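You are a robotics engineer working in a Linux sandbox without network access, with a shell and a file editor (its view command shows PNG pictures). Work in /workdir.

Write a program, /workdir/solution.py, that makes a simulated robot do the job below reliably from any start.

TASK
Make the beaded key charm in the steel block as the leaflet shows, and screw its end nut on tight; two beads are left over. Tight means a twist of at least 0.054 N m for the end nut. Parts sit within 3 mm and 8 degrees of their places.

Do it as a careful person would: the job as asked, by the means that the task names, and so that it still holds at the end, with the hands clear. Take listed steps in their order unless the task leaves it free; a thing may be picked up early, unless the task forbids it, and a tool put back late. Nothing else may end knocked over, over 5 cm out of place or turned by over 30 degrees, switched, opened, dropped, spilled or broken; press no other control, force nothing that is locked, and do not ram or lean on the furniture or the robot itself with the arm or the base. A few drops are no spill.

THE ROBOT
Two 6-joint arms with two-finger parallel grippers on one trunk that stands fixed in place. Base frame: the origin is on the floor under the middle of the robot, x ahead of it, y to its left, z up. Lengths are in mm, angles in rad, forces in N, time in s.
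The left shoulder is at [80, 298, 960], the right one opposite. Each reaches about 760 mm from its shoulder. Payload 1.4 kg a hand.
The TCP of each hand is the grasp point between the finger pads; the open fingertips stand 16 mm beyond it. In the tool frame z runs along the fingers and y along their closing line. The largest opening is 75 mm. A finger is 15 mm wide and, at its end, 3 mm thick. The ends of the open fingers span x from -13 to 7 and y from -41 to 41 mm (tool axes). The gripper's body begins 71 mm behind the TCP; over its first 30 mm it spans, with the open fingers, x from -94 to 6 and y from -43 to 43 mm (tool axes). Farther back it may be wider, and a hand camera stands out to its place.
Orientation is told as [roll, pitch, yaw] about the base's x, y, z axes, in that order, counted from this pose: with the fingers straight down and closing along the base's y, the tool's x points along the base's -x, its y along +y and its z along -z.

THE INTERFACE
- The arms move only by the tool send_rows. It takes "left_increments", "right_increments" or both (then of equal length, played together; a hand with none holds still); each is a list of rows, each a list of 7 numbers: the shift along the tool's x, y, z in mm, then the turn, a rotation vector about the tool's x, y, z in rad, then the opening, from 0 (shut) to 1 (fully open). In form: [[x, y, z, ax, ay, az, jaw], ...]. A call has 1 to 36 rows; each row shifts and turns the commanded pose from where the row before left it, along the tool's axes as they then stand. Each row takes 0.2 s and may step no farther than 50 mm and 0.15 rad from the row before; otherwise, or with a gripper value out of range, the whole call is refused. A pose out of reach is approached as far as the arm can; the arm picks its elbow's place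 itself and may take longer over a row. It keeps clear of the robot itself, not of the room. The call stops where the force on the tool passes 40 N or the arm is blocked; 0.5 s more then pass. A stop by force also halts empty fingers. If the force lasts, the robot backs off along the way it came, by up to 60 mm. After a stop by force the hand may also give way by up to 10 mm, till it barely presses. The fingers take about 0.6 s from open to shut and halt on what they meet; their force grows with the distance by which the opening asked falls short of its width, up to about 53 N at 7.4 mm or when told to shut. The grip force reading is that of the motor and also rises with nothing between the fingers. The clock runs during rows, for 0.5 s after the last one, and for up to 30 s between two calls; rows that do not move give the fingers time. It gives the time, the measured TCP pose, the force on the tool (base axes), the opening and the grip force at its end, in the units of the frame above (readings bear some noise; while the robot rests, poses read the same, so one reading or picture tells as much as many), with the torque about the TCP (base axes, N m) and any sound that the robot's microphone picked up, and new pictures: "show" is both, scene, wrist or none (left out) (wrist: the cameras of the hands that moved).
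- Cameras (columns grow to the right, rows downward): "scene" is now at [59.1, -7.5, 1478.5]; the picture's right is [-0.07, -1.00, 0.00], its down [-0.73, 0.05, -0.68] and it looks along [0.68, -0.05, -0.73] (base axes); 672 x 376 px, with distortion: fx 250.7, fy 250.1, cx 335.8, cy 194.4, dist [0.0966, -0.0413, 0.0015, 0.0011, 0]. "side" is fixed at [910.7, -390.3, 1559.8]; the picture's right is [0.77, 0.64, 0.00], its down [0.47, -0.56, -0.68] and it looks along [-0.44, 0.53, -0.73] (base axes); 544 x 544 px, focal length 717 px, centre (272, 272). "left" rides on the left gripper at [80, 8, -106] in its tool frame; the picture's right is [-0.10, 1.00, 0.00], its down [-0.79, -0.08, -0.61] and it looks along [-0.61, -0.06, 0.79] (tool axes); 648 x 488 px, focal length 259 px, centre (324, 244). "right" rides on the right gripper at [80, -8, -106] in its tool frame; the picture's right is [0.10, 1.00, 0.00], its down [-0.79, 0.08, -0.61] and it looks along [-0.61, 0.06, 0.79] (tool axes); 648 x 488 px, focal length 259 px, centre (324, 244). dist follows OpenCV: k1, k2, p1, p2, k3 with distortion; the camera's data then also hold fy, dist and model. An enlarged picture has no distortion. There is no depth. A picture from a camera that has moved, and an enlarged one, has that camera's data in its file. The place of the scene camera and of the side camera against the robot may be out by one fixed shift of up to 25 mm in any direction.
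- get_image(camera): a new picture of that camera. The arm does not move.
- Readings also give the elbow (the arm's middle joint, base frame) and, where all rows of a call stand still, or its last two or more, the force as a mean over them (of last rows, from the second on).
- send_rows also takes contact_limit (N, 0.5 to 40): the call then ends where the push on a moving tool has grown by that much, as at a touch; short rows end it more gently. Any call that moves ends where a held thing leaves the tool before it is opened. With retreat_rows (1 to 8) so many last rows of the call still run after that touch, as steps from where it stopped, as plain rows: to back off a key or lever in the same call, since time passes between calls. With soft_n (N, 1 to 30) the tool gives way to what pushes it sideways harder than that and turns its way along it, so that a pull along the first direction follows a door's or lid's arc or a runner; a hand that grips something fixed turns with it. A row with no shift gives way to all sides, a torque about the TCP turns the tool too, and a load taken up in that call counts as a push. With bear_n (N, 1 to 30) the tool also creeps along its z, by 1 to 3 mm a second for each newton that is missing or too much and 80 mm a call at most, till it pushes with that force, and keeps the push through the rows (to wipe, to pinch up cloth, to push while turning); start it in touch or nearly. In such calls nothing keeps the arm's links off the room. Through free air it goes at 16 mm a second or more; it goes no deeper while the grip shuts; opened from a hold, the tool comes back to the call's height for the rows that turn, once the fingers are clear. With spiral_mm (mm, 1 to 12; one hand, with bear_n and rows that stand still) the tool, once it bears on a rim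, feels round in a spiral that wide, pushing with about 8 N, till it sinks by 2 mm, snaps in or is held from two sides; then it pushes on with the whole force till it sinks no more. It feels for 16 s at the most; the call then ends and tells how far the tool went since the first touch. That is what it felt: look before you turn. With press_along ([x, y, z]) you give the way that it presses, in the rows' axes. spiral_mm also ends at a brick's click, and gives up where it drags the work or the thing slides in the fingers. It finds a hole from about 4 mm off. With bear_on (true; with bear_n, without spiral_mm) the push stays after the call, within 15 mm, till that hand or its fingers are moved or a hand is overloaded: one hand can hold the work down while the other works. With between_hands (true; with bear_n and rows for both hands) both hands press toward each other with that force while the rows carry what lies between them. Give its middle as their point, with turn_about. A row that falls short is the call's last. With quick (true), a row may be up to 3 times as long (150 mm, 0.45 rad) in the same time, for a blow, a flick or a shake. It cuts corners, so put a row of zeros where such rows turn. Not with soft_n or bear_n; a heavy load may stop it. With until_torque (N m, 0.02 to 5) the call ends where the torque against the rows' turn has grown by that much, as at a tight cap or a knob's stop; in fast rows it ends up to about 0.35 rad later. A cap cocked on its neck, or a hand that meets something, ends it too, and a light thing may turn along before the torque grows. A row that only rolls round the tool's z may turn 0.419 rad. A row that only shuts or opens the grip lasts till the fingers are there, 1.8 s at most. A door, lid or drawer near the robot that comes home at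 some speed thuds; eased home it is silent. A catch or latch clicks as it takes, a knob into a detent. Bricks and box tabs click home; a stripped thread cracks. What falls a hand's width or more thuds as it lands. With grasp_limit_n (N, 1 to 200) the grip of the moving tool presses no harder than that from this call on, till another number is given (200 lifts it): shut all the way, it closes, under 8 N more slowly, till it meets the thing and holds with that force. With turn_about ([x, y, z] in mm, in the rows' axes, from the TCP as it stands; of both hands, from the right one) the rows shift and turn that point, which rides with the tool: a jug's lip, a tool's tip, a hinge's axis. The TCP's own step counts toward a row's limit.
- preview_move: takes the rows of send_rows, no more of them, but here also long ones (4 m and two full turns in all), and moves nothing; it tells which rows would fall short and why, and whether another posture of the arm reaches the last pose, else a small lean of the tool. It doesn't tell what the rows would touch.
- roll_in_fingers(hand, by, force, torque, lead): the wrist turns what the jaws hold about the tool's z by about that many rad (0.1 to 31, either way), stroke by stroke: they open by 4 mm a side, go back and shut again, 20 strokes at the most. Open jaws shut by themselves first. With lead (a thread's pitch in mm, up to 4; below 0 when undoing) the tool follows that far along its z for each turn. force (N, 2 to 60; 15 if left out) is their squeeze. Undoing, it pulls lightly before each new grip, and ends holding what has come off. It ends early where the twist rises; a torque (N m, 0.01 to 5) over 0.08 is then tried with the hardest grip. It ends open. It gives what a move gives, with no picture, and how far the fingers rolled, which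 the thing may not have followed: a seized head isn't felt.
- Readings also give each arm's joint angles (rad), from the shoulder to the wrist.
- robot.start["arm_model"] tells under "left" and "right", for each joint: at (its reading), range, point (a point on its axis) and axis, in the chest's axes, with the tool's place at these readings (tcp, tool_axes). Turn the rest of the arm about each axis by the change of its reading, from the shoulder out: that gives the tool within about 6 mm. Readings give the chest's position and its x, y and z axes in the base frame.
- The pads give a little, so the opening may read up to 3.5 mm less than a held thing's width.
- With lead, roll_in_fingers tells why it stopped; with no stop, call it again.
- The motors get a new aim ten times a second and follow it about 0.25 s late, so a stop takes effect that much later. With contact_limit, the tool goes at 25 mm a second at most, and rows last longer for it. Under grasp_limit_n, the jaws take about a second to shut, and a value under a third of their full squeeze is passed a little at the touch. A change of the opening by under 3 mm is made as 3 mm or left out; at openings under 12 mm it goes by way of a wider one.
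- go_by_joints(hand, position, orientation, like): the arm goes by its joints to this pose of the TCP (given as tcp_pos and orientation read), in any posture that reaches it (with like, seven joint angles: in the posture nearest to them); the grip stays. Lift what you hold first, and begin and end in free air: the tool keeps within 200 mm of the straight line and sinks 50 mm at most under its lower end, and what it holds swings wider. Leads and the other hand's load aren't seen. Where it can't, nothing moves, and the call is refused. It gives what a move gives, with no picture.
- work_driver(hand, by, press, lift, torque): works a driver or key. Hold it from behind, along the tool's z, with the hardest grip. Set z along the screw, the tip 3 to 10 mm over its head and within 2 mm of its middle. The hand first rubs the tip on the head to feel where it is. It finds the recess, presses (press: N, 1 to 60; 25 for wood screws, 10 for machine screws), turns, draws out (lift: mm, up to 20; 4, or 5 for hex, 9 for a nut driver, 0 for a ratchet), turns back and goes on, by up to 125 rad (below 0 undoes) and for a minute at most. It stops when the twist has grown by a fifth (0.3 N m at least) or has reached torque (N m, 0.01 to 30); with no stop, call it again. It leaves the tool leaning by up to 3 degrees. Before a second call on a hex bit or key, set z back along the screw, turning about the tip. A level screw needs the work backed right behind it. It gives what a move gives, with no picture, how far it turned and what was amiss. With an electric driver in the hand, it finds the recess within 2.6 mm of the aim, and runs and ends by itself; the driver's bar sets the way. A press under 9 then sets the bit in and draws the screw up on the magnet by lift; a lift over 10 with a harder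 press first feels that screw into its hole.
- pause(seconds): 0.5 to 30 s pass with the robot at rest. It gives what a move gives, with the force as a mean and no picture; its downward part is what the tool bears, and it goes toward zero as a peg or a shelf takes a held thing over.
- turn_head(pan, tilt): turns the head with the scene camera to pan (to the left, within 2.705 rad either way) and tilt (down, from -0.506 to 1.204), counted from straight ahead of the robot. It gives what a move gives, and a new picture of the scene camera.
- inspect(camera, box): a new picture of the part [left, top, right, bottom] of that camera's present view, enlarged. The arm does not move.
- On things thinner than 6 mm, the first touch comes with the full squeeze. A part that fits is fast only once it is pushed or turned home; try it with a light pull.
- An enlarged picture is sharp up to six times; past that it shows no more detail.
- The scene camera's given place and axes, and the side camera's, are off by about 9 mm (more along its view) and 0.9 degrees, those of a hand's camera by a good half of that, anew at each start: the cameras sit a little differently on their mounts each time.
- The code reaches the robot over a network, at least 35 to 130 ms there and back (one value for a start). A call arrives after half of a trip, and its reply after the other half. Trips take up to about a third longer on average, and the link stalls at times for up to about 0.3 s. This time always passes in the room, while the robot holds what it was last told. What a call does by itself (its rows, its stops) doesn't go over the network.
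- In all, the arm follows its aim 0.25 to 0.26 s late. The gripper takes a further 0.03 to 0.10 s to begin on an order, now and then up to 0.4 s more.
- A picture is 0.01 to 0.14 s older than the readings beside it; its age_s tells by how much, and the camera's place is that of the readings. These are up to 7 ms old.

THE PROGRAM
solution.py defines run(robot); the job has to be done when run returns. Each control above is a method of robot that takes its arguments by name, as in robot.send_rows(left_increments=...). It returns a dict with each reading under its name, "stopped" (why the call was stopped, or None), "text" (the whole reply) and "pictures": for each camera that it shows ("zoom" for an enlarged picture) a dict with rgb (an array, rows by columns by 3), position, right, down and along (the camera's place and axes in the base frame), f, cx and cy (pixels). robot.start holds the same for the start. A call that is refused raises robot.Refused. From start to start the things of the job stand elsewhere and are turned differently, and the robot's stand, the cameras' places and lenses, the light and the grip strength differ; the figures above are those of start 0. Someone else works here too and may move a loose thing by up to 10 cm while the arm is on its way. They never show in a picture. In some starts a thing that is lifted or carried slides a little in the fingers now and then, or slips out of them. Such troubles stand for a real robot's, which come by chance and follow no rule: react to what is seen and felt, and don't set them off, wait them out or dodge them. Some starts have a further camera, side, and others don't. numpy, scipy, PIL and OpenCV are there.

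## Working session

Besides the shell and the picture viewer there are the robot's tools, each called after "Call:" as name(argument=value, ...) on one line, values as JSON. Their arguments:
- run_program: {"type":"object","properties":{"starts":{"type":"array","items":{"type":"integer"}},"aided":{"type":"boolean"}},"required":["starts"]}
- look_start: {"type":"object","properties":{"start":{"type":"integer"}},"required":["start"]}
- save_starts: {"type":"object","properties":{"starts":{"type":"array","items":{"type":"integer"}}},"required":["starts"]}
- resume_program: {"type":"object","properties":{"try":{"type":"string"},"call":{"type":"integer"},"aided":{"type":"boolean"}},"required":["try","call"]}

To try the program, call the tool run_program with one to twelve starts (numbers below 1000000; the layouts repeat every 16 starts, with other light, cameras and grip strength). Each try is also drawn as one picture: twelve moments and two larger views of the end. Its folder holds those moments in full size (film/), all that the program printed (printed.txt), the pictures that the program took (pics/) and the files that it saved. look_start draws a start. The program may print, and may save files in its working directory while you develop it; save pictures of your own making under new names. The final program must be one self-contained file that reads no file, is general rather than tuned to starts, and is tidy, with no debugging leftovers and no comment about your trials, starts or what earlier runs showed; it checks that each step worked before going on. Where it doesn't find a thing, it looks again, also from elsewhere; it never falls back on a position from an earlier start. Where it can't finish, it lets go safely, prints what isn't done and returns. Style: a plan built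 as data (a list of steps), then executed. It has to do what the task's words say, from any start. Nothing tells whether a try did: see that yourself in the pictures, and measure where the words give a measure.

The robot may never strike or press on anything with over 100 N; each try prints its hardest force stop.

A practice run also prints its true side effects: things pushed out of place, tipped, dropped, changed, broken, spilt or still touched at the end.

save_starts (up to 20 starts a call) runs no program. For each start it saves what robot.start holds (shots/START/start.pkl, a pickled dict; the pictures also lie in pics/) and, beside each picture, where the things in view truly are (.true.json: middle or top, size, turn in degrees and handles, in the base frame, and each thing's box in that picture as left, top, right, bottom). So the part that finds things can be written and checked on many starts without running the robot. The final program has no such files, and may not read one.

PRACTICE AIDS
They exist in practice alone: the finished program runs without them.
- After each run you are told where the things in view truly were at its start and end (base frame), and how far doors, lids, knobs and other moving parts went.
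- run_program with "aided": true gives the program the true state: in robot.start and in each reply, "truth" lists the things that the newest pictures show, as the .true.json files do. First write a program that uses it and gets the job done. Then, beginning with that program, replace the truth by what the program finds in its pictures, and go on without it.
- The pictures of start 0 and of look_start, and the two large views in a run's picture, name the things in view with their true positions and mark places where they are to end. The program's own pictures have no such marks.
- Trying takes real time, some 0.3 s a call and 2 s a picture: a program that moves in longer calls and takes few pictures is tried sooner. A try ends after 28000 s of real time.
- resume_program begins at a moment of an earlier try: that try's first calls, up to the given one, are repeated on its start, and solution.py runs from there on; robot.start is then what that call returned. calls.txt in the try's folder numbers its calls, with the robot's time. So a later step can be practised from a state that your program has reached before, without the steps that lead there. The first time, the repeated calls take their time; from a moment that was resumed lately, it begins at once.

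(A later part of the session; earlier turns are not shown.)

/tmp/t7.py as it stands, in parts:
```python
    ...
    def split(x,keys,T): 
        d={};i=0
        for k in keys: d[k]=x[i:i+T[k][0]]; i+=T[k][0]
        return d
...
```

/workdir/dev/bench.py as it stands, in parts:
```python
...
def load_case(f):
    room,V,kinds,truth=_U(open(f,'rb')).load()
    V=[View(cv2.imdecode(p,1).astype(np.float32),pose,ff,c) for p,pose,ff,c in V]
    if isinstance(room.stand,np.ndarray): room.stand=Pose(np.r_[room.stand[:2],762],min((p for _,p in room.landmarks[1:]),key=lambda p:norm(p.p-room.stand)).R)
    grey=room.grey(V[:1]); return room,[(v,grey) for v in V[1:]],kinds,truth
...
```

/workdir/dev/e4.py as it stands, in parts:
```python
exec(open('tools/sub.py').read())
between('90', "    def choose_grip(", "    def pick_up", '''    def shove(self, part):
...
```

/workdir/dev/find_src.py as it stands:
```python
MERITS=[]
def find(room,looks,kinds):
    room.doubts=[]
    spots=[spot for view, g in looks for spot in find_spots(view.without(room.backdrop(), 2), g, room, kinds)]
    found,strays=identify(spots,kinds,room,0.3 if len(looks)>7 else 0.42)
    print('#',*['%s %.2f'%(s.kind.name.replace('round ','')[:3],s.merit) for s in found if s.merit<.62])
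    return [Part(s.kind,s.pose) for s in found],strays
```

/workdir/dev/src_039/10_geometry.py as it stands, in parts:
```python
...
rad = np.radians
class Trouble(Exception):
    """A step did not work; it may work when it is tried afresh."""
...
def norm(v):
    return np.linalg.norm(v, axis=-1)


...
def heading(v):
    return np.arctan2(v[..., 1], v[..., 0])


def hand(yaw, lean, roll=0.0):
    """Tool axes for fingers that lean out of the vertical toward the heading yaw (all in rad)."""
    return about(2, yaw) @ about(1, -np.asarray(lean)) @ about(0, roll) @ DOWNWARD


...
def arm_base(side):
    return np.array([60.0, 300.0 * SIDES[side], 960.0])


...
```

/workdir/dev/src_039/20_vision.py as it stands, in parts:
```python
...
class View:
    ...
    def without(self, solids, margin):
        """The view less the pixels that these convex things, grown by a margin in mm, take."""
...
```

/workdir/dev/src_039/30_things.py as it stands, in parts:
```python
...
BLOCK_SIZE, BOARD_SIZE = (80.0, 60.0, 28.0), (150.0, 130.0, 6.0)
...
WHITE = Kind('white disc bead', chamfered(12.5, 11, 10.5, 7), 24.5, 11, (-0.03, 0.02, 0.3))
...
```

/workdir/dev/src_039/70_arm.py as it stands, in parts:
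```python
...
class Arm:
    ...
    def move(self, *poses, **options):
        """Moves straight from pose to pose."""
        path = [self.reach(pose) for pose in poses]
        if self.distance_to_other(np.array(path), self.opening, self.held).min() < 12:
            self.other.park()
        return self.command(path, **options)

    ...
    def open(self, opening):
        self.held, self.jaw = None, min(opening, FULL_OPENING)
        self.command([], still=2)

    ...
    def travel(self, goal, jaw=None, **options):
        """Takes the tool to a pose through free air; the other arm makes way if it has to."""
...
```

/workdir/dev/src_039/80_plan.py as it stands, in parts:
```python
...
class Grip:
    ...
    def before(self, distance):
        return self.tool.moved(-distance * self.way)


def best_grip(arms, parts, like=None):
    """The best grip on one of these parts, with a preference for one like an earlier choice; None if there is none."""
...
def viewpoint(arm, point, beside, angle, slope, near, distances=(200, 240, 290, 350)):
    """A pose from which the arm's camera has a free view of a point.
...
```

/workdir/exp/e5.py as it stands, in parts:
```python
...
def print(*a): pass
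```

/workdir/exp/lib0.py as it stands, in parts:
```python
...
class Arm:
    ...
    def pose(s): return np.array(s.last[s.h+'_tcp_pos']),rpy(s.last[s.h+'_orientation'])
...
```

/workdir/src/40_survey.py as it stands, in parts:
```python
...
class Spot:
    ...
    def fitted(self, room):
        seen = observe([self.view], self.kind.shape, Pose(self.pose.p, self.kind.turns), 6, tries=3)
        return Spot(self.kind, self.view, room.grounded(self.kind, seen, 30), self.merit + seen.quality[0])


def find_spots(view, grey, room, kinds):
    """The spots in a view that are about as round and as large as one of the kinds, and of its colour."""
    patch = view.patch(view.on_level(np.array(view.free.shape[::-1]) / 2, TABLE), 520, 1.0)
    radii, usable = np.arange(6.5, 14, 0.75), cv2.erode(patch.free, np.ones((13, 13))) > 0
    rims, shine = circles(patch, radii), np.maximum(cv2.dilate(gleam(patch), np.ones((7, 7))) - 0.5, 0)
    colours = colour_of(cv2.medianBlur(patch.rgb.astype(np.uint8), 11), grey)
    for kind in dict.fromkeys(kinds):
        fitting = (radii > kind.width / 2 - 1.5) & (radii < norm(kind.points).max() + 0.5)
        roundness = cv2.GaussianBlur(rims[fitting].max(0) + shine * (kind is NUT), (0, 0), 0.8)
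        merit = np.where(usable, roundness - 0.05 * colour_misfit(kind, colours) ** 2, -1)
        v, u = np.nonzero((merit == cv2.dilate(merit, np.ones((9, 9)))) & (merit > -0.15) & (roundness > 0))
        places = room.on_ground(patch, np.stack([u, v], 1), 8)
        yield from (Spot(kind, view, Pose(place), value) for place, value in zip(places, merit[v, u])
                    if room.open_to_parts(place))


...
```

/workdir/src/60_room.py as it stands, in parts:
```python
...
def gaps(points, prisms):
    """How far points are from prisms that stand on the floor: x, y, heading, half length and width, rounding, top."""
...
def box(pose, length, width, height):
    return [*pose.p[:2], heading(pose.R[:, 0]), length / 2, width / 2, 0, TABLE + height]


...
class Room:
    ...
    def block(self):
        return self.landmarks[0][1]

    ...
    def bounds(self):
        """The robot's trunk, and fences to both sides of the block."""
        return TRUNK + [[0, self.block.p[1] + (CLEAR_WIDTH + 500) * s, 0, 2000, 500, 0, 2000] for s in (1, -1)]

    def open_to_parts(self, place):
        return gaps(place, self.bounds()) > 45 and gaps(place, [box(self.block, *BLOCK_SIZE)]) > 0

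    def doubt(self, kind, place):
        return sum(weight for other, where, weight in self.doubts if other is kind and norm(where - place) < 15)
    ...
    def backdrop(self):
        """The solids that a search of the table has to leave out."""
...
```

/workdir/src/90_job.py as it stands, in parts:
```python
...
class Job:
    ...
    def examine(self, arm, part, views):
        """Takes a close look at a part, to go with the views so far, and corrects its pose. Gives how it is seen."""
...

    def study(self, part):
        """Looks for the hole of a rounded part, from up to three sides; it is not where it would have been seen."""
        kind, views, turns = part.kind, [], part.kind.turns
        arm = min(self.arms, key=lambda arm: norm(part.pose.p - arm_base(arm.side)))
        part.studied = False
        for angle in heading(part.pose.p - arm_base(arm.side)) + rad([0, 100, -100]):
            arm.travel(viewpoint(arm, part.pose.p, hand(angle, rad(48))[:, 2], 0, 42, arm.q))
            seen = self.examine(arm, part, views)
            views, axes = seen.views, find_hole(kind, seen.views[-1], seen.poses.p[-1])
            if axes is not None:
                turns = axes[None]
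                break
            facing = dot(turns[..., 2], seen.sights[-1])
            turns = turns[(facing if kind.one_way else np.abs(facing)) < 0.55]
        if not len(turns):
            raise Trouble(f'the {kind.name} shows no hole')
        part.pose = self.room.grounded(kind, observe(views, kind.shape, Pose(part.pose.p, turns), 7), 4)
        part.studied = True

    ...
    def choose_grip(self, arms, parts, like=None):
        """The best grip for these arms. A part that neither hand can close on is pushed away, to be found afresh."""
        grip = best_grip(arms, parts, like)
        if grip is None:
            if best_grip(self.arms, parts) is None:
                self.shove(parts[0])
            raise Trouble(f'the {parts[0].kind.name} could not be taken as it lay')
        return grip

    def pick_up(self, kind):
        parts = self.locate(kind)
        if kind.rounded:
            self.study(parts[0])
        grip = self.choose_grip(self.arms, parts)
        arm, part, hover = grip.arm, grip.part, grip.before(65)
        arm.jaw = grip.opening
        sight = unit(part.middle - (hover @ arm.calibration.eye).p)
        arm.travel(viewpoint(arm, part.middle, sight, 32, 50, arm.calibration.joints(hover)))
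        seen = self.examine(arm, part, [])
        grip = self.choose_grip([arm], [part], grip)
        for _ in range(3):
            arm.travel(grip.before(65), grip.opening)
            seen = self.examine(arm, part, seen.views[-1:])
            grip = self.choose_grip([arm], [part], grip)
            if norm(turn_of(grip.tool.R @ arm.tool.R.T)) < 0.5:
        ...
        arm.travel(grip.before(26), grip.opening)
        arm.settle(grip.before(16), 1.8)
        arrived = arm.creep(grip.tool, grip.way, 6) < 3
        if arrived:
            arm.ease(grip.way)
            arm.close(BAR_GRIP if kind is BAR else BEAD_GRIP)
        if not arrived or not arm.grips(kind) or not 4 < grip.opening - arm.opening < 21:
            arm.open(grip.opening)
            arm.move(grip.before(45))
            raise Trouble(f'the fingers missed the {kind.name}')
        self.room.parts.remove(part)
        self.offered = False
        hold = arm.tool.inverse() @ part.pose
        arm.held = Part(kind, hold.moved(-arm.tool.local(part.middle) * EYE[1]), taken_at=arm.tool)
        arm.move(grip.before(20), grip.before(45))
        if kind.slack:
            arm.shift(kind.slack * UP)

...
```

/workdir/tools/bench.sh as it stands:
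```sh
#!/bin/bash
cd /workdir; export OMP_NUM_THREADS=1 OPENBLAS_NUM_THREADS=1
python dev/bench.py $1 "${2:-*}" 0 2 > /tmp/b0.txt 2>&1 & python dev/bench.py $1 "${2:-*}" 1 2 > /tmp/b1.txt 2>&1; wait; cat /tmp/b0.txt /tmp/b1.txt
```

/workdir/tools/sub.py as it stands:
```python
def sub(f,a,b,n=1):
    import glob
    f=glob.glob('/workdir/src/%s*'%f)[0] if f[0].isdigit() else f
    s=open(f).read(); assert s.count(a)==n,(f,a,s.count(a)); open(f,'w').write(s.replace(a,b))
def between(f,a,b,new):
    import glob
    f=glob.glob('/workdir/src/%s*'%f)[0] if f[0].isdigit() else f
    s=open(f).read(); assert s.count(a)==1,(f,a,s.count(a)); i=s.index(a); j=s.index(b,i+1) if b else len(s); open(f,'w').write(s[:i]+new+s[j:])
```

```bash
cd /workdir && tools/bench.sh dev/find_src.py "mid*" > /tmp/o.txt; grep -v "^#" /tmp/o.txt; grep "^# " /tmp/o.txt | tr '\n' ' '
```

```text
mid_029_62_586 ['off yello 5'] 
mid_029_62_615 ['off yello 5'] 
mid_033_49_530 ['MISSING end n'] 
mid_033_49_587 ['WRONG end n [802. 388. 749.]'] 
mid_033_75_552 ['WRONG end n [798. -34. 748.]'] 
mid_033_75_623 ['MISSING end n'] 
cases 63 cpu each 4.5
mid_029_56_382 ['off end n 5'] 
mid_029_62_480 ['off brass 4', 'off yello 4'] 
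mid_033_75_283 ['MISSING white'] 
mid_033_75_493 ['MISSING end n'] 
mid_033_75_712 ['WRONG end n [798. -34. 749.]'] 
cases 62 cpu each 4.6
# end 0.61 # end 0.57 # end 0.57 # end 0.59 # end 0.57 # end 0.55 # end 0.32 # end 0.34 # whi 0.60 # end 0.57 # end 0.57 # end 0.56 # end 0.33 # wal 0.62 
```

```bash
cd /workdir && cat > /tmp/a.py <<'E'
exec(open('dev/bench.py').read().split("if __name__")[0])
room,looks,kinds,truth=load_case('dev/bench/mid_033_75_283.pkl'); print(room.block.p,[t for t in truth if 'white' in t[0]])
room.open_to_parts=lambda p:True
for v,g in looks:
    for s in find_spots(v.without(room.backdrop(),2),g,room,[WHITE]):
        if s.merit>.1: f=s.fitted(room); print(s.pose.p,s.merit,f.pose.p,f.merit,gaps(s.pose.p,[box(room.block,*BLOCK_SIZE)]))
E
python /tmp/a.py
```

```text
[562.12 113.57 740.  ] [('white disc bead', array([535.12, 126.57, 773.  ]))]
[548.05 130.39 754.  ] 0.2782488960406111 [534.4  126.96 773.38] 0.9178813207538897 -14.0
[548.23 129.85 754.  ] 0.2996698123321326 [534.74 126.93 773.45] 0.9573702560461093 -14.0
```

```bash
cd /workdir && python - <<'E'
exec(open('tools/sub.py').read())
sub('60','''    def open_to_parts(self, place):
        return gaps(place, self.bounds()) > 45 and gaps(place, [box(self.block, *BLOCK_SIZE)]) > 0

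''','')
sub('40',"if room.open_to_parts(place))","if gaps(place, room.bounds()) > 45)")
sub('40',"roundness - 0.05 * colour_misfit","roundness - 0.06 * colour_misfit")
between('90','    def study(self, part):','            views, axes = seen.views','''    def look_at(self, part, angle, views):
        """Examines a part with the nearer hand, from a side so many degrees round it."""
        arm = min(self.arms, key=lambda arm: norm(part.middle - arm_base(arm.side)))
        sight = hand(heading(part.middle - arm_base(arm.side)) + rad(angle), rad(48))[:, 2]
        arm.travel(viewpoint(arm, part.middle, sight, 0, 42, arm.q))
        return self.examine(arm, part, views)

    def study(self, part):
        """Looks for the hole of a rounded part, from up to three sides; it is not where it would have been seen."""
        kind, views, turns = part.kind, [], part.kind.turns
        part.studied = False
        for angle in (0, 100, -100):
            seen = self.look_at(part, angle, views)
''')
sub('90',"""        if kind.rounded:
            self.study(parts[0])
        grip = self.choose_grip(self.arms, parts)
""","""        if kind.rounded:
            self.study(parts[0])
        elif best_grip(self.arms, parts) is None:
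            self.look_at(parts[0], 0, [])
        grip = self.choose_grip(self.arms, parts)
""")
sub('90',"""        if grip is None:
            if best_grip""","""        if grip is None:
            self.room.doubts.append((parts[0].kind, parts[0].pose.p, 0.15))
            if best_grip""")
sub('90',"""            arm.move(grip.before(45))
            raise Trouble(f'the fingers missed""","""            arm.move(grip.before(45))
            self.room.doubts.append((kind, part.pose.p, 0.15))
            raise Trouble(f'the fingers missed""")
E
sed -n 78,175p src/90_job.py
```

```text
    def survey(self, thorough=False):
        """Finds all parts that are not yet in place. A thorough survey also looks farther out, and with both hands."""
        room = self.room
        self.park()
        overview, found = self.overview()
        room.update_landmarks([landmark[:2] for landmark in found])
        room.leaflet = find_leaflet(overview, room.block)
        grey = room.grey([overview])
        looks = [(view, grey) for view in self.tiles(NEAR_TILES + FAR_TILES * thorough)]
        for arm in self.arms * thorough:
            point = room.block.p + [30, 50 * SIDES[arm.side], 0]
            arm.travel(viewpoint(arm, point, hand(-SIDES[arm.side] * rad(60), rad(35))[:, 2], 0, 55, arm.q, (310, 350)))
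            looks.append((arm.photo(around(point, 100)), arm.grey))
            arm.park()
        kinds = CHARM[len(room.stack) + bool(self.holder):] + LEFT_OVER
        room.parts = self.find_bar(overview, [view for view, _ in looks]) if BAR in kinds else []
        kinds = [kind for kind in kinds if kind is not BAR]
        spots = [spot for view, its_grey in looks
                 for spot in find_spots(view.without(room.backdrop(), 2), its_grey, room, kinds)]
        found, room.strays = identify(spots, kinds, room, 0.3 if thorough else 0.42)
        room.parts += [Part(spot.kind, spot.pose) for spot in found]

    def find_bar(self, overview, tiles):
        """The bar, standing or else lying, as a list of one part or of none."""
        room = self.room
        pose = find_standing_bar(tiles, [board for _, board in room.landmarks[1:]])
        if pose is not None:
            room.stand = pose
            return [Part(BAR, pose)]
        pose = find_fallen_bar(overview, self.first_overview, room.block.p)
        if pose is None:
            return []
        view = self.head.photo(pose.at(BAR.middle), 0.3)
        yaws, spins = np.degrees(heading(pose.z)) + np.arange(-2, 3), (0, 45, 90, 135)
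        guesses = [Pose(pose.at(BAR.middle), lying(*grid(yaws + end, spins))) @ Pose(-BAR.middle) for end in (0, 180)]
        seen = max((observe([view], BAR.shape, some, 15, 0.03, 1) for some in guesses), key=lambda seen: seen.score)
        pose = seen.poses[0]
        collar, tip = room.on_ground(view, view.project(pose.place(np.outer([0, ROD], UP))), np.array([8, 2]))
        return [Part(BAR, Pose(collar, swing(pose.z, unit(tip - collar)) @ pose.R))] * bool(seen.quality[0] > 0.2)

    def locate(self, kind):
        """The parts of a kind that lie about. None may be missing once one has been offered to the rod."""
        needed = CHARM[len(self.room.stack):].count(kind) if self.offered else 1
        for last in (False, True):
            parts = [part for part in self.room.parts if part.kind is kind]
            if len(parts) >= needed:
                return parts
            if not last:
                self.survey(thorough=True)
        self.room.doubts.clear()
        raise Trouble(f'the {kind.name} is not to be found')

    def examine(self, arm, part, views):
        """Takes a close look at a part, to go with the views so far, and corrects its pose. Gives how it is seen."""
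        kind, pose, reach = part.kind, part.pose, 7 if views or part.studied else 14
        shape, turns = kind.shape, pose.R[None] if part.studied else kind.turns
        if part.standing:
            shape, turns = STANDING_BAR, swing(pose.z, directions(2, 6)) @ pose.R
        elif kind is BAR:
            spins = about(2, rad([0, 45, 90, 135]))
            turns = (pose.R @ swing(UP, directions(2.5, 10))[:, None] @ spins).reshape(-1, 3, 3)
        points = pose.place(kind.points)
        views = views + [arm.photo(np.concatenate([points + shift for shift in around(0, reach + 4)]))]
        seen = observe(views, shape, Pose(pose.p, turns), reach, 0.04 if kind is BAR else 0.12)
        if seen.quality.mean() < 0.24 or seen.quality.min() < 0.12 or not arm.sees_colour(kind, seen):
            self.room.doubts.append((kind, pose.p, 1.0))
            raise Trouble(f'the {kind.name} is not where it was seen')
        part.pose = self.room.grounded(kind, seen, 4)
        return seen

    def look_at(self, part, angle, views):
        """Examines a part with the nearer hand, from a side so many degrees round it."""
        arm = min(self.arms, key=lambda arm: norm(part.middle - arm_base(arm.side)))
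        sight = hand(heading(part.middle - arm_base(arm.side)) + rad(angle), rad(48))[:, 2]
        arm.travel(viewpoint(arm, part.middle, sight, 0, 42, arm.q))
        return self.examine(arm, part, views)

    def study(self, part):
        """Looks for the hole of a rounded part, from up to three sides; it is not where it would have been seen."""
        kind, views, turns = part.kind, [], part.kind.turns
        part.studied = False
        for angle in (0, 100, -100):
            seen = self.look_at(part, angle, views)
            views, axes = seen.views, find_hole(kind, seen.views[-1], seen.poses.p[-1])
            if axes is not None:
                turns = axes[None]
                break
            facing = dot(turns[..., 2], seen.sights[-1])
            turns = turns[(facing if kind.one_way else np.abs(facing)) < 0.55]
        if not len(turns):
            raise Trouble(f'the {kind.name} shows no hole')
        part.pose = self.room.grounded(kind, observe(views, kind.shape, Pose(part.pose.p, turns), 7), 4)
        part.studied = True

    # ------------------------------------------------------------------ taking parts

    def shove(self, part):
```

```bash
cd /workdir && ls && wc -l src/*.py
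```

```text
dev
exp
pics
runs
shots
solution.py
src
start0
tools
view
   214 src/10_geometry.py
   347 src/20_vision.py
   132 src/30_things.py
   206 src/40_survey.py
    90 src/50_calibration.py
   220 src/60_room.py
   326 src/70_arm.py
   304 src/80_plan.py
   527 src/90_job.py
    58 src/95_run.py
  2424 total
```

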